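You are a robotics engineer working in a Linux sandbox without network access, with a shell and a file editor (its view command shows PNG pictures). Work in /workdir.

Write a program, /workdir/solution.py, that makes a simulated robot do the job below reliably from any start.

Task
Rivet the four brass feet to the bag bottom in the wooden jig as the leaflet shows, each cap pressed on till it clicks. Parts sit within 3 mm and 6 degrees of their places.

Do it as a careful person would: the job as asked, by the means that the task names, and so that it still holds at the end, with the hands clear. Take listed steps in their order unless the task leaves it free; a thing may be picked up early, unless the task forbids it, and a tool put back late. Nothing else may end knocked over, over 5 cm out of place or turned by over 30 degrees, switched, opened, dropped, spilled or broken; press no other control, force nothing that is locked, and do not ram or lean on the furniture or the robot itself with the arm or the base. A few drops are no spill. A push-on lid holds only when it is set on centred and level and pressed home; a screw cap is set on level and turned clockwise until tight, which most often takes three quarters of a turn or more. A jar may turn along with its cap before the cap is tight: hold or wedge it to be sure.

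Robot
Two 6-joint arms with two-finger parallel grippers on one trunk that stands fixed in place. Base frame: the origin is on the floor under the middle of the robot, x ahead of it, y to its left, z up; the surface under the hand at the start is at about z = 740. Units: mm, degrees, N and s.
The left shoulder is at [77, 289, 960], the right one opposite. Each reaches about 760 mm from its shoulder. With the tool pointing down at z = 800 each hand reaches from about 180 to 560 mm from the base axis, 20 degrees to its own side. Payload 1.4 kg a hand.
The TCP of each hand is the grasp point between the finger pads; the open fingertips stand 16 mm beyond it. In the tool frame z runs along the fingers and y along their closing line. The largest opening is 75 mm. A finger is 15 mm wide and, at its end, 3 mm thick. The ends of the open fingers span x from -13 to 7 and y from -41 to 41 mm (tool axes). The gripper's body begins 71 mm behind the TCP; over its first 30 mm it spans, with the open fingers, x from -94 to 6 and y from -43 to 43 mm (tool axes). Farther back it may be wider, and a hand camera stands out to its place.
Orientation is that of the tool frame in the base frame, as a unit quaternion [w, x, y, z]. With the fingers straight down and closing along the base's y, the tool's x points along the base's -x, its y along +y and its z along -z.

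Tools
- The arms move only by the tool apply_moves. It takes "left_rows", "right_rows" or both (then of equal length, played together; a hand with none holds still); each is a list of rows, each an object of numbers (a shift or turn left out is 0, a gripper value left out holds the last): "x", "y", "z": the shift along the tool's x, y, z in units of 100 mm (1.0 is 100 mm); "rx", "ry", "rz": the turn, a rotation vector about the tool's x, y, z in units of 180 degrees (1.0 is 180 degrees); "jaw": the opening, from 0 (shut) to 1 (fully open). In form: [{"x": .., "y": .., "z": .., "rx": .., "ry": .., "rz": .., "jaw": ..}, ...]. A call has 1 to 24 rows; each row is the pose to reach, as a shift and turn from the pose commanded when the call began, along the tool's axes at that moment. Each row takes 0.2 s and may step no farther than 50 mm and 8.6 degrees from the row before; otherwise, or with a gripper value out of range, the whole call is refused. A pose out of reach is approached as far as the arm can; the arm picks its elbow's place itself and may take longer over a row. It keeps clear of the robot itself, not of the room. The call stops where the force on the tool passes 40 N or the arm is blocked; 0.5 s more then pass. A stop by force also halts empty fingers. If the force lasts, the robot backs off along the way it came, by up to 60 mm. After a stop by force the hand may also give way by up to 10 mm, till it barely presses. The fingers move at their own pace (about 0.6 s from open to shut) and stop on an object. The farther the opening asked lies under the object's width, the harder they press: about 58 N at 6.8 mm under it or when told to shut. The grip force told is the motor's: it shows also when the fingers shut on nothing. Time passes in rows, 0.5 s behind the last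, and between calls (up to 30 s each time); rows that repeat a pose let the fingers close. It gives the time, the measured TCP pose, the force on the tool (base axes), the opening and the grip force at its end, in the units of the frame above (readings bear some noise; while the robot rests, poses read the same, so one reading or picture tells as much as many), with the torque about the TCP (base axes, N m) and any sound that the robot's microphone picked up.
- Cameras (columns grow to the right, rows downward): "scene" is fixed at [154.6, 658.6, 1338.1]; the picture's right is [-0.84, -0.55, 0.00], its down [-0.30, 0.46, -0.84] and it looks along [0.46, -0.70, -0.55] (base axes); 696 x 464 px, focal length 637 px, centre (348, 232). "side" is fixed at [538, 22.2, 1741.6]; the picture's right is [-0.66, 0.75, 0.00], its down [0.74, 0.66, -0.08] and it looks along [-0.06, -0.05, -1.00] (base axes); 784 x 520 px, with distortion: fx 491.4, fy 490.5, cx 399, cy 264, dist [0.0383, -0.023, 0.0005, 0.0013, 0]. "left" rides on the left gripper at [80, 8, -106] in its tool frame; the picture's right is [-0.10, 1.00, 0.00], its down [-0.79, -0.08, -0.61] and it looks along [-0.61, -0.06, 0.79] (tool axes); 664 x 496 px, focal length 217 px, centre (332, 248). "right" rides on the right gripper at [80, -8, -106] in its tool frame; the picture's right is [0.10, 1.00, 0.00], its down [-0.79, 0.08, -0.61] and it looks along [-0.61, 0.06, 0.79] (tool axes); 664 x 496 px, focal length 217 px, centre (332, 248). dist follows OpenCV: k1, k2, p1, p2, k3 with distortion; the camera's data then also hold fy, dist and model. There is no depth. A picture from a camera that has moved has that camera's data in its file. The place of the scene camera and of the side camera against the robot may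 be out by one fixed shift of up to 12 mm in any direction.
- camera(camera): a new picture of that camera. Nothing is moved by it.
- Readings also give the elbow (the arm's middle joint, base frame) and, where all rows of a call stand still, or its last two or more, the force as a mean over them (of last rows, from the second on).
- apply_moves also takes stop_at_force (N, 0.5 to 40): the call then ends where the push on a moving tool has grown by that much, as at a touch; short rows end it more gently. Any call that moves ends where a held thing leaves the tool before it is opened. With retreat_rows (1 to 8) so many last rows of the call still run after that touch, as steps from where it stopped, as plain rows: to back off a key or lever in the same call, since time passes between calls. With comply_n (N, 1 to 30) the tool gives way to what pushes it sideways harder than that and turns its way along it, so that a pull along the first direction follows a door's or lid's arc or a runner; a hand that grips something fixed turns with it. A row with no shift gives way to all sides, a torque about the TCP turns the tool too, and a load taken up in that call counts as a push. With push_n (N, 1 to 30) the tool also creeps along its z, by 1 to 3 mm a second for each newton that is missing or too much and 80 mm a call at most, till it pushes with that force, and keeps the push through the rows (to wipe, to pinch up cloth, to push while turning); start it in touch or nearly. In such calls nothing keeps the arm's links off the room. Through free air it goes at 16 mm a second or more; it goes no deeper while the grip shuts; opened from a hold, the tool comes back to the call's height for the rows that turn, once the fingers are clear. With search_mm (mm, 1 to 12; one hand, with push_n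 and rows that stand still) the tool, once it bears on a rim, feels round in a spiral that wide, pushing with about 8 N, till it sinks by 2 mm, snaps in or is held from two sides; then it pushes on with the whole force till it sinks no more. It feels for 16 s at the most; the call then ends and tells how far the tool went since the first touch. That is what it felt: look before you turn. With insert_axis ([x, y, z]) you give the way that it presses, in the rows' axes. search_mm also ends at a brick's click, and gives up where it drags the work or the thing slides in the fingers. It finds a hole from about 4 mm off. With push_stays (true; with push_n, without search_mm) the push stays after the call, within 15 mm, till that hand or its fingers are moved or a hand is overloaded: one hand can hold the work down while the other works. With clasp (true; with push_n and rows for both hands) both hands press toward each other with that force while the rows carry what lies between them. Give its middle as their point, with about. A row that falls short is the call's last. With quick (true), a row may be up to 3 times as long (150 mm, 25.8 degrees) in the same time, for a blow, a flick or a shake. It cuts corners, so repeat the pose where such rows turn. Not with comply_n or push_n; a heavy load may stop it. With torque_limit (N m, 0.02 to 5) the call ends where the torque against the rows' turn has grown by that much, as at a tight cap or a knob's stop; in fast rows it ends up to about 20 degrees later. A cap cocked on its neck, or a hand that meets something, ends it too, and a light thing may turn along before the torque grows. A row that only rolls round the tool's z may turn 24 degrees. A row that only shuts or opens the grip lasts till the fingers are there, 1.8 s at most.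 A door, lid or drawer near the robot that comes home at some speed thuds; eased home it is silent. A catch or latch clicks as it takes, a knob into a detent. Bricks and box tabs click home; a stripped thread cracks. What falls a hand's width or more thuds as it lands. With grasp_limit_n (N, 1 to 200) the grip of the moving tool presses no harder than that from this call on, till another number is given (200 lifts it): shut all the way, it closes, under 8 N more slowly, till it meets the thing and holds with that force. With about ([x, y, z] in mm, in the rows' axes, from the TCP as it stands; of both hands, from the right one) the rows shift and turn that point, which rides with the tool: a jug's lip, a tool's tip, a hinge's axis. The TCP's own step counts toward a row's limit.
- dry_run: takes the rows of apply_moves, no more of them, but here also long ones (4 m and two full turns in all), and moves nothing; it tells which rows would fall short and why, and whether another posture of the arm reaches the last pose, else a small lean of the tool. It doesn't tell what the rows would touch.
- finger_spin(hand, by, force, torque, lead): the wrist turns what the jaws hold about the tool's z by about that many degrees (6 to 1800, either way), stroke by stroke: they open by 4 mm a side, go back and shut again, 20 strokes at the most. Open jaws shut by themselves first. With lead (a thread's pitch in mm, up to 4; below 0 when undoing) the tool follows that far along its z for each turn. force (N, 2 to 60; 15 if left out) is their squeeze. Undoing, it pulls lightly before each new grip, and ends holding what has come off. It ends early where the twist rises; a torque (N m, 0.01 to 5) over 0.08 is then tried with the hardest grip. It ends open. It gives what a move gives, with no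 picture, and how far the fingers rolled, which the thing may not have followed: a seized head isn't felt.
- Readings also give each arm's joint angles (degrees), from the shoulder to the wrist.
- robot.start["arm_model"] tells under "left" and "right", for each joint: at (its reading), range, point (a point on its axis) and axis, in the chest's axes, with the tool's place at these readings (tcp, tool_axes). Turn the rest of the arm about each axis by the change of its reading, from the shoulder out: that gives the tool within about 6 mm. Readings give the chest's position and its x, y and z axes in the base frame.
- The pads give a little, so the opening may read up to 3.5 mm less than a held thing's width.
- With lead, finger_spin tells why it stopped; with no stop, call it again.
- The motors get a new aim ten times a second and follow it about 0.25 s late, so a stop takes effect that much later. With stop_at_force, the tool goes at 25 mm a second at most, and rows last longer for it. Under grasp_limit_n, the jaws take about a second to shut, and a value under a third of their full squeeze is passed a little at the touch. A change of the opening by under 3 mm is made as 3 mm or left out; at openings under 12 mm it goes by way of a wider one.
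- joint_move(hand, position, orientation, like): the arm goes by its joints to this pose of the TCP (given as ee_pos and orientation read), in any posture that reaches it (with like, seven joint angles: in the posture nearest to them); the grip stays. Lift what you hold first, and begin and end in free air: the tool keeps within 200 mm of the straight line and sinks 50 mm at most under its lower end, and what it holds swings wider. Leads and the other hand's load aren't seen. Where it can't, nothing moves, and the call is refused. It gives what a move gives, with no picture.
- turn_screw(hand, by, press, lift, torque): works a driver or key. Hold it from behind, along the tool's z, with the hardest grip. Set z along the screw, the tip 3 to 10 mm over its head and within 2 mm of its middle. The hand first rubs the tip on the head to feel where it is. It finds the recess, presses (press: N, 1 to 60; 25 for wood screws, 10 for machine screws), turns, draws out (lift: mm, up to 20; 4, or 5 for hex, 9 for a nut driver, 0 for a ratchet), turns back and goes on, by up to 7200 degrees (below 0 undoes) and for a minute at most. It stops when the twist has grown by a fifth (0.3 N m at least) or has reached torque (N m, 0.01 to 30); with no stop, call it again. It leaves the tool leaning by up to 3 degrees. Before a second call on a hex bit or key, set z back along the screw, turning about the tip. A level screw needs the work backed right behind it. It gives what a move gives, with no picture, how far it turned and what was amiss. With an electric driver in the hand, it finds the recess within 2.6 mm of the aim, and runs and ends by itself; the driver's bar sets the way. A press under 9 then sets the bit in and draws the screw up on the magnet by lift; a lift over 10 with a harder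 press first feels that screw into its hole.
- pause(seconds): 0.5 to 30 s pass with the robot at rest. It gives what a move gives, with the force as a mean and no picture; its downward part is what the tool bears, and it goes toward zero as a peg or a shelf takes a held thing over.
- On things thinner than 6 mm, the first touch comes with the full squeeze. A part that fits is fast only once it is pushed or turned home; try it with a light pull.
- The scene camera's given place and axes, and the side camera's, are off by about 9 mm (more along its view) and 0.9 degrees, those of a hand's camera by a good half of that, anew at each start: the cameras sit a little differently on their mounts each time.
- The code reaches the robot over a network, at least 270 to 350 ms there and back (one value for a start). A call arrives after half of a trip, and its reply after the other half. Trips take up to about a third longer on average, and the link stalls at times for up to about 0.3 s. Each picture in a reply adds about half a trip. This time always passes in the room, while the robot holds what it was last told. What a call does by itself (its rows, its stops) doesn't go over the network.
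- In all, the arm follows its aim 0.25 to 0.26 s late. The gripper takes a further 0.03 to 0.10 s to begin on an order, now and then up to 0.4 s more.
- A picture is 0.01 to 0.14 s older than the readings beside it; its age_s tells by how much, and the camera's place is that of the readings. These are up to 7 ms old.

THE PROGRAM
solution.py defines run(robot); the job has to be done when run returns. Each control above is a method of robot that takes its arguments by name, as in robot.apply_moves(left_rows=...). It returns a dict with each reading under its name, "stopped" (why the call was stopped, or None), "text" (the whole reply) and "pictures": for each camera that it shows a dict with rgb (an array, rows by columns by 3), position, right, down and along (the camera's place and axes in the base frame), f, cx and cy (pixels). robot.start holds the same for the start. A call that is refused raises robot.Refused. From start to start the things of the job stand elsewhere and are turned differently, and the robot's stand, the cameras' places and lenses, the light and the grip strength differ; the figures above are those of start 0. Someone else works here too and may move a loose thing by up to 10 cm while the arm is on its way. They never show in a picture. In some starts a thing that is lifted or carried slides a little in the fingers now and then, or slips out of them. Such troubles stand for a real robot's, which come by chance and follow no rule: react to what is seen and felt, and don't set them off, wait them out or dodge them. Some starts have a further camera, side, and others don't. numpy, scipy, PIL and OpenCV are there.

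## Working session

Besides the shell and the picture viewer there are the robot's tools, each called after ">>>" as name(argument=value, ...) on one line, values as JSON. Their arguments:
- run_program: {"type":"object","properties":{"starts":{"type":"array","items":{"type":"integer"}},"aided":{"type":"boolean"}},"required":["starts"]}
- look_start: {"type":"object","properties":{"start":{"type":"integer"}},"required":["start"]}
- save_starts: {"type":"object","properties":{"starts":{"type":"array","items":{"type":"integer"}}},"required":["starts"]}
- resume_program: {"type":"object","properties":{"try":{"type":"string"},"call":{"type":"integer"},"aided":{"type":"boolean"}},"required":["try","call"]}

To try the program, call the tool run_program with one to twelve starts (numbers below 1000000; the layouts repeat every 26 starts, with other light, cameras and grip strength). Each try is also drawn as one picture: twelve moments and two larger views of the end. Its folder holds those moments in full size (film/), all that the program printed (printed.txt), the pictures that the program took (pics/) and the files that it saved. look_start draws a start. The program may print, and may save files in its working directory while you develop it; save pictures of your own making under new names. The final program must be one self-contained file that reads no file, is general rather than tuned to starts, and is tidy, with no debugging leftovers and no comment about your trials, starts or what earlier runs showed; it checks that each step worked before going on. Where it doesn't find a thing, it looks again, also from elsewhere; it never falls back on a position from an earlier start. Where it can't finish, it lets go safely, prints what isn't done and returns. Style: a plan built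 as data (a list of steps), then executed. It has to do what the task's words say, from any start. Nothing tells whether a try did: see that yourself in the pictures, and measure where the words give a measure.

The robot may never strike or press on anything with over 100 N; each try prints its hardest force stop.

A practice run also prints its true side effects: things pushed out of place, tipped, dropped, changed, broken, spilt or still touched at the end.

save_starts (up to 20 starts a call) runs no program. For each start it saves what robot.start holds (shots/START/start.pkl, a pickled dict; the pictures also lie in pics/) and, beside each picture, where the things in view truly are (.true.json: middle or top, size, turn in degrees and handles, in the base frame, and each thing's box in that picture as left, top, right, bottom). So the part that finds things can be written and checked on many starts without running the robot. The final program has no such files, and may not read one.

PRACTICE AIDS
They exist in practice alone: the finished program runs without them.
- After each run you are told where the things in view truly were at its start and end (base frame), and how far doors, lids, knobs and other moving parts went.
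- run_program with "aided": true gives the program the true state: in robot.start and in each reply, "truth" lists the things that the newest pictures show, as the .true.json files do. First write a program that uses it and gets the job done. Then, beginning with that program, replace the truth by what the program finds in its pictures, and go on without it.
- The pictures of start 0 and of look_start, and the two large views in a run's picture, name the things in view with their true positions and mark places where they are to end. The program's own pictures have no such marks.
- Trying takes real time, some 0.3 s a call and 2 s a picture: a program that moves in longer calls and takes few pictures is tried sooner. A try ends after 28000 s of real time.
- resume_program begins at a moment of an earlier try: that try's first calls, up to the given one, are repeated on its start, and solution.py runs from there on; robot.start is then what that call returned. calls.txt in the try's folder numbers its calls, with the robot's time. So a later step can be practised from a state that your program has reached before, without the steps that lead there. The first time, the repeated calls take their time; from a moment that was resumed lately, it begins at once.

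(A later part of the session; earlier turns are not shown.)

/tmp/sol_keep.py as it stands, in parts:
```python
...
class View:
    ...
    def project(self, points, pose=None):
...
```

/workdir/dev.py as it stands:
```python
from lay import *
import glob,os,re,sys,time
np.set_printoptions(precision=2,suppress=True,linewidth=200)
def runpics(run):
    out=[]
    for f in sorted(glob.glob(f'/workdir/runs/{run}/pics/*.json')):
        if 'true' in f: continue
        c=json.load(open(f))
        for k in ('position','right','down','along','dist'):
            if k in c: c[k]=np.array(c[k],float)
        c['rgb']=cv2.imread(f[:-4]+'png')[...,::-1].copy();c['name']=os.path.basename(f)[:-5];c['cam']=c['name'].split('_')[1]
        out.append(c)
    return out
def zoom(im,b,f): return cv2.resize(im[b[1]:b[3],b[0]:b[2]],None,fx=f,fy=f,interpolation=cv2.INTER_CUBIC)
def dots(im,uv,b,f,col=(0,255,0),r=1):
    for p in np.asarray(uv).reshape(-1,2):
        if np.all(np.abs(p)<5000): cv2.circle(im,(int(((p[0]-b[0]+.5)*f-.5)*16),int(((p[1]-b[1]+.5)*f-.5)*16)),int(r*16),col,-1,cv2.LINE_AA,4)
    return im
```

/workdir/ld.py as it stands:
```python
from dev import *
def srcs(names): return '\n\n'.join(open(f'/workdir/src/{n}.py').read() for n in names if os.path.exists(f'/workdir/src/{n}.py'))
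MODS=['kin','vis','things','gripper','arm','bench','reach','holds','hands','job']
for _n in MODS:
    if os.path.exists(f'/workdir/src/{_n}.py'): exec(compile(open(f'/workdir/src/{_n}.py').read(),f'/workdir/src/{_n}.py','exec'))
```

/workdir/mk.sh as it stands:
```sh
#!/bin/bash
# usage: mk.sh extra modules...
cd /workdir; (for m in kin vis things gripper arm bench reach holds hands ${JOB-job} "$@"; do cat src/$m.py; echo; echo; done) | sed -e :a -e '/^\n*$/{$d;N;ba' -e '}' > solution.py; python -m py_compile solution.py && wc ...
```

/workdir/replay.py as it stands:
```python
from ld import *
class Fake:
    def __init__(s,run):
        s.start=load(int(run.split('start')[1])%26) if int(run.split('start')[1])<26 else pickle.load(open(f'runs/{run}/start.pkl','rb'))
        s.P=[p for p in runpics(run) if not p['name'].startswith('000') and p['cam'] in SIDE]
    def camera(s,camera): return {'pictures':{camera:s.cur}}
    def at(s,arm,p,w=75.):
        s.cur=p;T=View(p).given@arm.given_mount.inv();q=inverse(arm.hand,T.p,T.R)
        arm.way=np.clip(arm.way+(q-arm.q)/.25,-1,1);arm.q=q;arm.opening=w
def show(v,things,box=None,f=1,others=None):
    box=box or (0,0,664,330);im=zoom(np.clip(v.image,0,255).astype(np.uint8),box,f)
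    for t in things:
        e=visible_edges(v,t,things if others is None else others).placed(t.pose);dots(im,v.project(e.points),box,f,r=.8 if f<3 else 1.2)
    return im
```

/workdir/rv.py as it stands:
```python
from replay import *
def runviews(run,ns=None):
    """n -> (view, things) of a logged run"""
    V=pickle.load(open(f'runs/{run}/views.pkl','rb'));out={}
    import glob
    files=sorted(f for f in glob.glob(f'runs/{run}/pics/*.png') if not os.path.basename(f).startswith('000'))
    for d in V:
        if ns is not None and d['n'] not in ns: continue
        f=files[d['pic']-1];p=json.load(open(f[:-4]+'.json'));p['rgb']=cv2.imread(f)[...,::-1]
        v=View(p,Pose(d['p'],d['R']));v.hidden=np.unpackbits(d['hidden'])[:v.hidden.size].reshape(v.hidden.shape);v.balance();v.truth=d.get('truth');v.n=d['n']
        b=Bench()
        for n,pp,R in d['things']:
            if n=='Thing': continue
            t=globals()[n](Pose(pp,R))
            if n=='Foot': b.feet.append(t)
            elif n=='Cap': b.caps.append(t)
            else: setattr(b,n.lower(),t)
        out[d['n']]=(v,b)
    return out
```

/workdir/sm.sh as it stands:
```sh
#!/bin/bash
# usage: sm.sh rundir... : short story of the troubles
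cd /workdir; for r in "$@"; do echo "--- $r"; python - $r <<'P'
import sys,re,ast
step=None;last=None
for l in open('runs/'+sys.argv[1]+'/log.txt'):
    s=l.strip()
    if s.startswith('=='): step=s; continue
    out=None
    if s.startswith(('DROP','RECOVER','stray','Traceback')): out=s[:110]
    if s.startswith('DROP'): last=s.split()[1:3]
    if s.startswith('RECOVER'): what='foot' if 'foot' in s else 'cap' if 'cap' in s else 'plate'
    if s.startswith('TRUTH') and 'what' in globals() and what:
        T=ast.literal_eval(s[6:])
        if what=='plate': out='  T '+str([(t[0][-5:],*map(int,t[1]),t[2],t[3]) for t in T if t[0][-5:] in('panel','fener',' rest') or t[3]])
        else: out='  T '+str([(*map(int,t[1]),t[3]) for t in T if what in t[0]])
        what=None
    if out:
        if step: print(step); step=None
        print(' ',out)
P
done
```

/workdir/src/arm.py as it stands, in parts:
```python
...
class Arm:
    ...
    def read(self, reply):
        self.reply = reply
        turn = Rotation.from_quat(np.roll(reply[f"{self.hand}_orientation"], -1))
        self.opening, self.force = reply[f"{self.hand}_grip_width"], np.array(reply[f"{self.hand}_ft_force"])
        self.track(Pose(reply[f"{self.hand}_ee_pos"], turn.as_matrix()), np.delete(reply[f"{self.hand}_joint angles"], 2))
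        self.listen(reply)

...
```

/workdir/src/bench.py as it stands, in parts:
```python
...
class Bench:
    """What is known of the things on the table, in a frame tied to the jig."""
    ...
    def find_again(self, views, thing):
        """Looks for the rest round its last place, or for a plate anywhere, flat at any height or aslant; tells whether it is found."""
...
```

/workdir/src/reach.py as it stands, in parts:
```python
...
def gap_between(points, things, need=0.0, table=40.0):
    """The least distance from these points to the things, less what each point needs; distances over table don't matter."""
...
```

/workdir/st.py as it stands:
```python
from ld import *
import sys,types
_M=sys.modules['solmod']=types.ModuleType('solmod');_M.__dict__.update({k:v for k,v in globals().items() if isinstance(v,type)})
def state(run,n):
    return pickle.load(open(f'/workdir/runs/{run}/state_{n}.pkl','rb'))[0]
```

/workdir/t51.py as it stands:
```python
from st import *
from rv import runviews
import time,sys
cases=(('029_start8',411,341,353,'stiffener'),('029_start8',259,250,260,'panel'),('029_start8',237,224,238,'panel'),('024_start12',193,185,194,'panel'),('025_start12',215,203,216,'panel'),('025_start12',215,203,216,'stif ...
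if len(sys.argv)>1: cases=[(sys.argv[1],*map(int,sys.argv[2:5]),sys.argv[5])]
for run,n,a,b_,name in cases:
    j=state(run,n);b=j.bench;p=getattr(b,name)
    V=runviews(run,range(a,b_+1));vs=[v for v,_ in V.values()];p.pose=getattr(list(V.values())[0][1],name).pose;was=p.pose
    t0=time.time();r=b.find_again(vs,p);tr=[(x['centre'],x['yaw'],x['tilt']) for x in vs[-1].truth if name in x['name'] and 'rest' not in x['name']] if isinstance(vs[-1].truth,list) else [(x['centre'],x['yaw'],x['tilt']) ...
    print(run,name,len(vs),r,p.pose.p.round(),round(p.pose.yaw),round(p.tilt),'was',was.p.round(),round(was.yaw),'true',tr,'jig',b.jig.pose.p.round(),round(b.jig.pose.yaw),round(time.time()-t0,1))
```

```bash
cd /workdir; cat > t52.py <<'Q'
from st import *
from rv import runviews
import ld,sys
run,n,a,b_,name=sys.argv[1],*map(int,sys.argv[2:5]),sys.argv[5]
j=state(run,n);b=j.bench;p=getattr(b,name)
V=runviews(run,range(a,b_+1));vs=[v for v,_ in V.values()];p.pose=getattr(list(V.values())[0][1],name).pose
G=Bench.find_again.__globals__;f=G['fit_thing']
def g(*a,**k):
    r=f(*a,**k);print(r[0].p.round(),round(r[0].yaw),round(math.degrees(math.acos(min(1,r[0].R[2,2])))),round(r[1],2),r[2],round(gap_between(r[0](p.hull),[b.jig,b.rest]),1),end=' | ');return r
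G['fit_thing']=g
print(b.find_again(vs,p))
Q
OMP_NUM_THREADS=1 python t52.py 025_start12 215 203 216 panel & OMP_NUM_THREADS=1 python t52.py 025_start12 215 203 216 stiffener > /tmp/o2; wait; cat /tmp/o2
```

```text
[ 513. -203.  754.] -127 0 0.07 454 -1.8 | [ 608. -110.  772.] -128 0 0.08 764 16.2 | [ 529. -187.  740.] -136 0 0.12 273 -2.4 | [ 513. -202.  754.] -127 0 0.07 454 -1.8 | [ 497. -188.  764.] -137 0 0.09 493 8.5 | [ 492. -185.  772.] -137 0 0.12 483 16.2 | [ 523. -197.  779.] -136 0 0.1 572 23.4 | [ 534. -187.  741.] -139 19 0.16 398 -7.6 | [ 540. -181.  738.] -141 23 0.12 360 -6.8 | [ 540. -181.  739.] -139 25 0.13 401 -7.5 | [ 600. -134.  740.] -145 0 0.17 342 -3.0 | [ 619. -112.  754.] -146 0 0.16 561 -1.8 | [ 607. -113.  764.] -145 0 0.13 766 8.5 | [ 607. -121.  772.] -141 0 0.13 760 16.2 | [ 588. -134.  779.] -141 0 0.12 772 23.4 | [ 594. -142.  729.] -148 19 0.23 353 -7.5 | [ 592. -143.  733.] -147 21 0.23 371 -7.4 | [ 597. -125.  756.] -143 32 0.2 657 -7.5 | False
[ 768. -213.  754.] -132 0 0.18 427 6.2 | [ 677. -132.  772.] -76 0 0.18 728 18.0 | [ 791. -222.  740.] -133 0 0.17 354 28.9 | [ 768. -213.  754.] -133 0 0.17 424 6.3 | [ 756. -195.  767.] -132 0 0.2 511 13.2 | [ 745. -196.  772.] -132 0 0.17 562 18.0 | [ 747. -187.  779.] -138 0 0.14 545 25.2 | [ 787. -213.  729.] -134 32 0.21 464 22.9 | [ 790. -213.  727.] -132 32 0.29 458 26.7 | [ 791. -213.  728.] -135 32 0.29 459 25.5 | [448. 159. 740.] -109 0 0.21 238 40.0 | [436. 211. 754.] -117 0 0.1 266 40.0 | [426. 199. 767.] -115 0 0.22 209 40.0 | [424. 192. 772.] -117 0 0.19 212 40.0 | [428. 178. 779.] -117 0 0.19 226 40.0 | [428. 193. 752.] -122 11 0.4 237 40.0 | [433. 186. 752.] -123 20 0.38 245 40.0 | [436. 191. 751.] -124 20 0.4 233 40.0 | False
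```

```bash
cd /workdir; ls runs/025_start12/pics/*.png | xargs -n1 basename | tr '\n' ' '; python - <<'Q'
s=open('/workdir/rv.py').read()
s=s.replace("    for d in V:\n","    files=files[len(files)-V[-1]['pic']:] if len(files)>=V[-1]['pic'] else files\n    for d in V:\n")
open('/workdir/rv.py','w').write(s)
Q
OMP_NUM_THREADS=1 python t51.py 025_start12 215 203 216 panel & OMP_NUM_THREADS=1 python t51.py 025_start12 215 203 216 stiffener; wait
```

```text
228_right.png 230_right.png 232_right.png 236_right.png 245_right.png 247_right.png 250_right.png 252_right.png 025_start12 stiffener 4 True [ 723. -142.  754.] -92 0 was [ 714. -143.  754.] -94 true [([701.0, -128.0, 756.0], -95.0, 0)] jig [ 532. -142.  756.] -88 19.6
025_start12 panel 4 True [ 580. -139.  754.] -91 29 was [ 570. -138.  787.] -91 true [([559.0, -120.0, 756.0], -94.0, 29)] jig [ 532. -142.  756.] -88 32.1
```

```bash
cd /workdir; ./mk.sh devlog probe6
```

```text
2251 solution.py
```

>>> run_program(starts=[5,6,8,9], aided=true)

```text
start 5: the program ran to its end; ended at 745 s after 365 calls; force stops 0; side effects: none; picture: runs/030_start5/film.png
truly, at the start (base frame, mm): red bottom panel middle [562.0, -4.0, 755.0], turned -98.0 degrees; bottom stiffener middle [648.0, -16.0, 756.0], turned -98.0 degrees; brass bag foot middle [348.0, 127.0, 754.0], turned 160.0 degrees; brass bag foot middle [376.0, 261.0, 754.0], turned 83.0 degrees; brass bag foot middle [556.0, 206.0, 754.0], turned -92.0 degrees; brass bag foot middle [449.0, 122.0, 754.0], turned -20.0 degrees; rivet cap middle [349.0, -213.0, 746.0], turned -170.0 degrees; rivet cap middle [615.0, -192.0, 746.0], turned 11.0 degrees; rivet cap middle [533.0, -135.0, 746.0], turned -134.0 degrees; rivet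 cap middle [423.0, -231.0, 746.0], turned -80.0 degrees; black cord lock plunger middle [460.0, 287.0, 763.0], turned -90.0 degrees; teal cord lock plunger middle [520.0, 287.0, 763.0], turned -90.0 degrees; cord lock spring middle [460.0, 343.0, 755.0], turned -90.0 degrees; spring block middle [520.0, 315.0, 746.0], turned -90.0 degrees; cord lock spring middle [520.0, 343.0, 755.0], turned -90.0 degrees; red cord lock plunger middle [580.0, 287.0, 763.0], turned -90.0 degrees
truly, at the end (base frame, mm): red bottom panel middle [459.0, -70.0, 765.0], turned -90.0 degrees; bottom stiffener middle [460.0, -70.0, 769.0], turned -90.0 degrees; brass bag foot middle [476.0, -145.0, 764.0], turned 116.0 degrees; brass bag foot middle [476.0, 5.0, 764.0], turned 51.0 degrees; brass bag foot middle [444.0, 5.0, 764.0], turned -106.0 degrees; brass bag foot middle [443.0, -145.0, 764.0], turned -35.0 degrees; rivet cap middle [347.0, -214.0, 746.0], turned -170.0 degrees; rivet cap middle [615.0, -192.0, 746.0], turned 11.0 degrees; rivet cap middle [533.0, -135.0, 746.0], turned -134.0 degrees; rivet cap middle [423.0, -231.0, 746.0], turned -80.0 degrees; cord lock spring middle [460.0, 343.0, 755.0], turned -90.0 degrees; black cord lock plunger middle [460.0, 287.0, 763.0], turned -90.0 degrees; cord lock spring middle [520.0, 343.0, 755.0], turned -90.0 degrees; teal cord lock plunger middle [520.0, 287.0, 763.0], turned -90.0 degrees; spring block middle [520.0, 315.0, 746.0], turned -90.0 degrees; cord lock spring middle [580.0, 343.0, 755.0], turned -90.0 degrees
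stand foot 3 in its pocket: the foot is not where it was
lay the red panel on the feet: the red panel is not where it was
press cap 1 on till it clicks: the cap is not where it was
press cap 1 on till it clicks: neither hand can take the cap
press cap 1 on till it clicks: neither hand can take the cap
press cap 1 on till it clicks: neither hand can take the cap
press cap 1 on till it clicks: neither hand can take the cap
press cap 1 on till it clicks: neither hand can take the cap
press cap 2 on till it clicks: neither hand can take the cap
press cap 2 on till it clicks: neither hand can take the cap
press cap 2 on till it clicks: neither hand can take the cap
press cap 2 on till it clicks: neither hand can take the cap
press cap 2 on till it clicks: neither hand can take the cap
press cap 2 on till it clicks: neither hand can take the cap
press cap 3 on till it clicks: neither hand can take the cap
press cap 3 on till it clicks: neither hand can take the cap
press cap 3 on till it clicks: neither hand can take the cap
press cap 3 on till it clicks: neither hand can take the cap
press cap 3 on till it clicks: neither hand can take the cap
press cap 3 on till it clicks: neither hand can take the cap
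press cap 4 on till it clicks: neither hand can take the cap
press cap 4 on till it clicks: neither hand can take the cap
press cap 4 on till it clicks: neither hand can take the cap
press cap 4 on till it clicks: neither hand can take the cap
press cap 4 on till it clicks: neither hand can take the cap
press cap 4 on till it clicks: neither hand can take the cap
Not done: press cap 1 on till it clicks; press cap 2 on till it clicks; press cap 3 on till it clicks; press cap 4 on till it clicks
calls 365 cpu 164

start 6: the program ran to its end; ended at 728 s after 348 calls; force stops 0; side effects: none; picture: runs/030_start6/film.png
truly, at the start (base frame, mm): red bottom panel middle [561.0, -23.0, 755.0], turned -94.0 degrees; bottom stiffener middle [648.0, -29.0, 756.0], turned -94.0 degrees; brass bag foot middle [350.0, -58.0, 754.0], turned 25.0 degrees; brass bag foot middle [488.0, 162.0, 754.0], turned -57.0 degrees; brass bag foot middle [329.0, -13.0, 754.0], turned -153.0 degrees; brass bag foot middle [578.0, 170.0, 754.0], turned 93.0 degrees; rivet cap middle [361.0, 113.0, 746.0], turned -143.0 degrees; rivet cap middle [473.0, -213.0, 746.0], turned 78.0 degrees; rivet cap middle [395.0, -161.0, 746.0], turned 125.0 degrees; rivet cap middle [434.0, -260.0, 746.0], turned 0.0 degrees; black cord lock plunger middle [460.0, 337.0, 763.0], turned -90.0 degrees; teal cord lock plunger middle [520.0, 337.0, 763.0], turned -90.0 degrees; cord lock spring middle [460.0, 393.0, 755.0], turned -90.0 degrees; spring block middle [520.0, 365.0, 746.0], turned -90.0 degrees; cord lock spring middle [520.0, 393.0, 755.0], turned -90.0 degrees; red cord lock plunger middle [580.0, 337.0, 763.0], turned -90.0 degrees
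truly, at the end (base frame, mm): red bottom panel middle [460.0, -18.0, 765.0], turned -90.0 degrees; bottom stiffener middle [460.0, -19.0, 769.0], turned -91.0 degrees; brass bag foot middle [476.0, -94.0, 764.0], turned 14.0 degrees; brass bag foot middle [444.0, -94.0, 764.0], turned -85.0 degrees; brass bag foot middle [476.0, 56.0, 764.0], turned -135.0 degrees; brass bag foot middle [445.0, 56.0, 764.0], turned 78.0 degrees; rivet cap middle [361.0, 113.0, 746.0], turned -143.0 degrees; rivet cap middle [473.0, -213.0, 746.0], turned 78.0 degrees; rivet cap middle [452.0, -104.0, 777.0], turned 99.0 degrees; rivet cap middle [434.0, -260.0, 746.0], turned 0.0 degrees; cord lock spring middle [460.0, 393.0, 755.0], turned -90.0 degrees; black cord lock plunger middle [460.0, 337.0, 763.0], turned -90.0 degrees; cord lock spring middle [520.0, 393.0, 755.0], turned -90.0 degrees; teal cord lock plunger middle [520.0, 337.0, 763.0], turned -90.0 degrees; spring block middle [520.0, 365.0, 746.0], turned -90.0 degrees; cord lock spring middle [580.0, 393.0, 755.0], turned -90.0 degrees
stand foot 4 in its pocket: the foot is not where it was
lay the red panel on the feet: the red panel is not where it was
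lay the stiffener on the panel: the stiffener is not where it was
press cap 1 on till it clicks: the cap is not where it was
press cap 1 on till it clicks: neither hand can take the cap
press cap 1 on till it clicks: neither hand can take the cap
press cap 1 on till it clicks: neither hand can take the cap
press cap 1 on till it clicks: neither hand can take the cap
press cap 1 on till it clicks: neither hand can take the cap
press cap 2 on till it clicks: neither hand can take the cap
press cap 2 on till it clicks: neither hand can take the cap
press cap 2 on till it clicks: neither hand can take the cap
press cap 2 on till it clicks: neither hand can take the cap
press cap 2 on till it clicks: neither hand can take the cap
press cap 2 on till it clicks: neither hand can take the cap
press cap 3 on till it clicks: neither hand can take the cap
press cap 3 on till it clicks: neither hand can take the cap
press cap 3 on till it clicks: neither hand can take the cap
press cap 3 on till it clicks: neither hand can take the cap
press cap 3 on till it clicks: neither hand can take the cap
press cap 3 on till it clicks: neither hand can take the cap
press cap 4 on till it clicks: neither hand can take the cap
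press cap 4 on till it clicks: neither hand can take the cap
press cap 4 on till it clicks: neither hand can take the cap
press cap 4 on till it clicks: neither hand can take the cap
press cap 4 on till it clicks: neither hand can take the cap
press cap 4 on till it clicks: neither hand can take the cap
Not done: press cap 1 on till it clicks; press cap 2 on till it clicks; press cap 3 on till it clicks; press cap 4 on till it clicks
calls 348 cpu 183

start 8: the program ran to its end; ended at 1019 s after 479 calls; force stops 0; side effects: none; picture: runs/030_start8/film.png
truly, at the start (base frame, mm): red bottom panel middle [548.0, -38.0, 755.0], turned -92.0 degrees; bottom stiffener middle [635.0, -40.0, 756.0], turned -92.0 degrees; brass bag foot middle [279.0, 20.0, 754.0], turned 12.0 degrees; brass bag foot middle [326.0, 57.0, 754.0], turned 164.0 degrees; brass bag foot middle [399.0, 80.0, 754.0], turned -31.0 degrees; brass bag foot middle [416.0, 215.0, 754.0], turned -121.0 degrees; rivet cap middle [307.0, -78.0, 746.0], turned -90.0 degrees; rivet cap middle [402.0, -297.0, 746.0], turned 85.0 degrees; rivet cap middle [343.0, -261.0, 746.0], turned 24.0 degrees; rivet cap middle [490.0, -216.0, 746.0], turned 24.0 degrees; panel rest middle [593.0, -39.0, 747.0], turned -92.0 degrees; black cord lock plunger middle [460.0, 287.0, 763.0], turned -90.0 degrees; teal cord lock plunger middle [520.0, 287.0, 763.0], turned -90.0 degrees; cord lock spring middle [460.0, 343.0, 755.0], turned -90.0 degrees; spring block middle [520.0, 315.0, 746.0], turned -90.0 degrees
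truly, at the end (base frame, mm): red bottom panel middle [459.0, -70.0, 765.0], turned 90.0 degrees; bottom stiffener middle [459.0, -70.0, 769.0], turned -90.0 degrees; brass bag foot middle [475.0, -144.0, 764.0], turned -125.0 degrees; brass bag foot middle [476.0, 5.0, 764.0], turned 145.0 degrees; brass bag foot middle [444.0, -145.0, 764.0], turned -70.0 degrees; brass bag foot middle [443.0, 5.0, 764.0], turned -136.0 degrees; rivet cap middle [476.0, 4.0, 778.0], turned -93.0 degrees; rivet cap middle [475.0, -144.0, 778.0], turned 97.0 degrees; rivet cap middle [443.0, -145.0, 778.0], turned 44.0 degrees; rivet cap middle [490.0, -216.0, 746.0], turned 24.0 degrees; cord lock spring middle [460.0, 343.0, 755.0], turned -90.0 degrees; black cord lock plunger middle [460.0, 287.0, 763.0], turned -90.0 degrees; cord lock spring middle [520.0, 343.0, 755.0], turned -90.0 degrees; teal cord lock plunger middle [520.0, 287.0, 763.0], turned -90.0 degrees; spring block middle [520.0, 315.0, 746.0], turned -90.0 degrees; cord lock spring middle [580.0, 343.0, 755.0], turned -90.0 degrees
stand foot 1 in its pocket: the foot is not where it was
stand foot 2 in its pocket: the foot is not where it was
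stand foot 3 in its pocket: the foot is not where it was
lay the red panel on the feet: the red panel is not where it was
lay the stiffener on the panel: the stiffener is not where it was
press cap 1 on till it clicks: the cap is not where it was
press cap 3 on till it clicks: the cap is not where it was
press cap 3 on till it clicks: neither hand can take the cap
press cap 3 on till it clicks: neither hand can take the cap
press cap 3 on till it clicks: neither hand can take the cap
press cap 3 on till it clicks: neither hand can take the cap
press cap 3 on till it clicks: neither hand can take the cap
press cap 4 on till it clicks: neither hand can take the cap
press cap 4 on till it clicks: neither hand can take the cap
press cap 4 on till it clicks: neither hand can take the cap
press cap 4 on till it clicks: neither hand can take the cap
press cap 4 on till it clicks: neither hand can take the cap
press cap 4 on till it clicks: neither hand can take the cap
Not done: press cap 3 on till it clicks; press cap 4 on till it clicks
calls 479 cpu 244

start 9: the program ran to its end; ended at 934 s after 468 calls; force stops 0; side effects: none; picture: runs/030_start9/film.png
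truly, at the start (base frame, mm): red bottom panel middle [559.0, 197.0, 755.0], turned -90.0 degrees; bottom stiffener middle [646.0, 197.0, 756.0], turned -90.0 degrees; brass bag foot middle [327.0, 119.0, 754.0], turned 102.0 degrees; brass bag foot middle [391.0, 345.0, 754.0], turned -28.0 degrees; brass bag foot middle [455.0, 233.0, 754.0], turned 103.0 degrees; brass bag foot middle [372.0, 163.0, 754.0], turned 18.0 degrees; rivet cap middle [506.0, -228.0, 746.0], turned -96.0 degrees; rivet cap middle [402.0, 33.0, 746.0], turned -77.0 degrees; rivet cap middle [655.0, -44.0, 746.0], turned 158.0 degrees; rivet cap middle [361.0, 51.0, 746.0], turned -139.0 degrees; black cord lock plunger middle [460.0, 437.0, 763.0], turned -90.0 degrees; panel rest middle [604.0, 197.0, 747.0], turned -90.0 degrees; teal cord lock plunger middle [520.0, 437.0, 763.0], turned -90.0 degrees; cord lock spring middle [460.0, 493.0, 755.0], turned -90.0 degrees
truly, at the end (base frame, mm): red bottom panel middle [459.0, 82.0, 765.0], turned 91.0 degrees; bottom stiffener middle [461.0, 82.0, 769.0], turned -90.0 degrees; brass bag foot middle [477.0, 6.0, 764.0], turned 105.0 degrees; brass bag foot middle [476.0, 156.0, 764.0], turned -55.0 degrees; brass bag foot middle [443.0, 156.0, 764.0], turned 106.0 degrees; brass bag foot middle [445.0, 6.0, 764.0], turned 12.0 degrees; rivet cap middle [445.0, 6.0, 778.0], turned -77.0 degrees; rivet cap middle [476.0, 156.0, 778.0], turned -67.0 degrees; rivet cap middle [444.0, 156.0, 778.0], turned -176.0 degrees; rivet cap middle [477.0, 6.0, 778.0], turned -122.0 degrees; black cord lock plunger middle [460.0, 437.0, 763.0], turned -90.0 degrees; cord lock spring middle [460.0, 493.0, 755.0], turned -90.0 degrees; teal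 cord lock plunger middle [520.0, 437.0, 763.0], turned -90.0 degrees; cord lock spring middle [520.0, 493.0, 755.0], turned -90.0 degrees; spring block middle [520.0, 465.0, 746.0], turned -90.0 degrees; red cord lock plunger middle [580.0, 437.0, 763.0], turned -90.0 degrees
stand foot 3 in its pocket: the foot is not where it was
stand foot 4 in its pocket: the foot is not where it was
lay the red panel on the feet: the red panel is not where it was
lay the stiffener on the panel: the stiffener is not where it was
press cap 2 on till it clicks: the cap is not where it was
press cap 4 on till it clicks: the cap is not where it was
All four feet are riveted.
calls 468 cpu 200
```

```bash
cd /workdir; ./sm.sh 030_start5 030_start6 030_start8 030_start9 | awk '!s[$0]++' | grep -v neither | sed -n '1,200p' | awk '/^---/{print;p=0} /^== (lay|press)/{p=1} p' | cut -c1-150
```

```text
--- 030_start5
== lay the red panel on the feet #187
  DROP red panel [453. -52. 800.] row 0 of 4
  RECOVER #222 Lost('the red panel is not where it was')
    T [('panel', 459, -70, 765, -90.0, 0), ('fener', 648, -16, 756, -98.0, 0), (' rest', 606, -10, 747, -98.0, 0)]
== lay the stiffener on the panel #235
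  DROP stiffener [451. -50. 783.] row 0 of 8
== press cap 1 on till it clicks #287
  DROP cap [ 341. -194.  761.] row 0 of 13
  RECOVER #299 Lost('the cap is not where it was')
    T [(348, -213, 768, 0), (615, -192, 746, 0), (533, -135, 746, 0), (423, -231, 746, 0)]
  stray (array([580. , -33.7, 751.5]), array([-0.07, -0.74, -0.67]), 132)
    T [(347, -214, 746, 0), (615, -192, 746, 0), (533, -135, 746, 0), (423, -231, 746, 0)]
== press cap 2 on till it clicks #323
== press cap 3 on till it clicks #335
== press cap 4 on till it clicks #347
--- 030_start6
== lay the red panel on the feet #159
  DROP red panel [503.  -5. 798.] row 5 of 10
  RECOVER #174 Lost('the red panel is not where it was')
    T [('panel', 512, -20, 760, -91.0, 6), ('fener', 648, -29, 756, -94.0, 0), (' rest', 606, -26, 747, -94.0, 0)]
== lay the stiffener on the panel #213
  DROP stiffener [448.  -6. 789.] row 3 of 5
  RECOVER #242 Lost('the stiffener is not where it was')
    T [('panel', 460, -18, 765, -90.0, 0), ('fener', 460, -19, 769, -91.0, 0), (' rest', 560, -195, 747, -140.0, 0)]
== press cap 1 on till it clicks #268
  DROP cap [467. -82. 790.] row 2 of 4
  RECOVER #282 Lost('the cap is not where it was')
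    T [(361, 113, 746, 0), (473, -213, 746, 0), (474, -95, 806, 0), (434, -260, 746, 0)]
  stray (array([536. ,  32. , 741.4]), array([-0.05,  0.81,  0.58]), 54)
    T [(361, 113, 746, 0), (473, -213, 746, 0), (452, -104, 777, 180), (434, -260, 746, 0)]
== press cap 2 on till it clicks #306
== press cap 3 on till it clicks #318
== press cap 4 on till it clicks #330
--- 030_start8
== lay the red panel on the feet #216
  RECOVER #226 Lost('the red panel is not where it was')
    T [('panel', 543, -39, 755, -92.0, 0), ('fener', 635, -40, 756, -92.0, 0), (' rest', 593, -39, 747, -92.0, 0)]
== lay the stiffener on the panel #267
  DROP stiffener [ 519. -286.  801.] row 1 of 13
  RECOVER #295 Lost('the stiffener is not where it was')
    T [('panel', 460, -70, 765, 90.0, 0), ('fener', 536, -289, 756, -151.0, 0), (' rest', 517, -251, 747, -151.0, 0)]
== press cap 1 on till it clicks #353
  DROP cap [ 406. -206.  782.] row 5 of 12
  RECOVER #365 Lost('the cap is not where it was')
    T [(307, -78, 746, 0), (402, -297, 746, 0), (343, -260, 769, 0), (490, -216, 746, 0)]
  stray (array([ 407.4, -203.3,  740. ]), array([ 0., -0.,  1.]), 0)
== press cap 3 on till it clicks #424
  DROP cap [ 435. -137.  799.] row 0 of 4
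  RECOVER #437 Lost('the cap is not where it was')
    T [(476, 4, 778, 0), (475, -144, 778, 0), (444, -144, 805, 0), (490, -216, 746, 0)]
  stray (array([530.6,   6.5, 750.8]), array([-0.08, -0.78, -0.62]), 128)
    T [(476, 4, 778, 0), (475, -144, 778, 0), (443, -145, 778, 0), (490, -216, 746, 0)]
== press cap 4 on till it clicks #461
--- 030_start9
== lay the red panel on the feet #168
  DROP red panel [536. 178. 798.] row 4 of 32
  RECOVER #182 Lost('the red panel is not where it was')
    T [('panel', 543, 176, 757, -108.0, 1), ('fener', 646, 197, 756, -90.0, 0), (' rest', 604, 197, 747, -90.0, 0)]
== lay the stiffener on the panel #222
  DROP stiffener [541. 264. 775.] row 0 of 9
  RECOVER #247 Lost('the stiffener is not where it was')
    T [('panel', 459, 81, 765, 90.0, 0), ('fener', 550, 262, 756, -90.0, 0), (' rest', 507, 262, 747, -90.0, 0)]
== press cap 2 on till it clicks #325
  DROP cap [445.  97. 798.] row 6 of 10
  RECOVER #337 Lost('the cap is not where it was')
    T [(506, -228, 746, 0), (401, 34, 766, 0), (655, -44, 746, 0), (477, 6, 778, 0)]
  stray (array([446.8, 100.6, 771.2]), array([0., 0., 1.]), 0)
== press cap 3 on till it clicks #373
  DROP cap [446.   1. 782.] row 0 of 6
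== press cap 4 on till it clicks #397
  DROP cap [393. 142. 799.] row 4 of 8
  RECOVER #427 Lost('the cap is not where it was')
    T [(445, 6, 778, 0), (476, 156, 778, 0), (362, 150, 767, 0), (477, 6, 778, 0)]
  stray (array([396.2, 141.9, 740. ]), array([-0., -0.,  1.]), 0)
```

```bash
cd /workdir; cat t43.py; cat > t53.py <<'Q'
from st import *
from rv import runviews
rows=[]
for run,a,b_,pts in (('030_start5',300,313,[(580,-33.7,751.5),(341,-194,746)]),('030_start6',283,296,[(536,32,745),(444,-90,777)]),('030_start8',438,451,[(530.6,6.5,750.8),(435,-137,777)])):
    V=runviews(run,range(a,b_+1));print(run,list(V))
    row=[]
    for p in pts:
        for v,b in list(V.values())[:4]:
            u=v.project(np.array(p,float));im=cv2.getRectSubPix(np.clip(v.image,0,255).astype(np.uint8),(56,56),tuple(map(float,u)))
            row.append(cv2.resize(im,None,fx=3.5,fy=3.5,interpolation=cv2.INTER_CUBIC))
    rows.append(np.hstack(row))
cv2.imwrite('v/m.png',np.vstack(rows)[...,::-1])
Q
python t53.py
```

```text
from rv import *
import re,sys,time
def tr(v,b):
    t=v.truth;t=t.get('things',t) if isinstance(t,dict) else t
    return [(x['centre'],x['yaw'],x['tilt']) for x in t if 'foot' in x['name']]
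def test(run,ns,near,kind=Foot,drop=None):
    V=runviews(run,set(ns));views=[V[n][0] for n in ns if n in V];b=V[max(V)][1]
    for p in list(b.parts(kind)):
        if drop is not None and np.linalg.norm(p.pose.p[:2]-drop)<15: b.parts(kind).remove(p)
    t0=time.time();r=b.find_stray(views,kind,np.array(near,float))
    print(run,list(V),'->',r and (r.pose(np.array([0,0,r.height/2])).round(1),r.pose.R[:,2].round(2),round(r.tilt)),'%.1fs'%(time.time()-t0));print('   ',tr(views[-1],b))
if __name__=='__main__':
    test('020_start3',range(128,139),(490,140,760),drop=(484,125))
    test('020_start12',range(56,62),(550,-216,750),drop=(548,-216))
    test('020_start12',range(93,104),(550,-216,750),drop=(548,-216))
    test('021_start3',range(99,107),(560,190,740),drop=(610,274))
030_start5 [306, 308, 310, 312]
030_start6 [289, 291, 293, 295]
030_start8 [444, 446, 448, 450]
```

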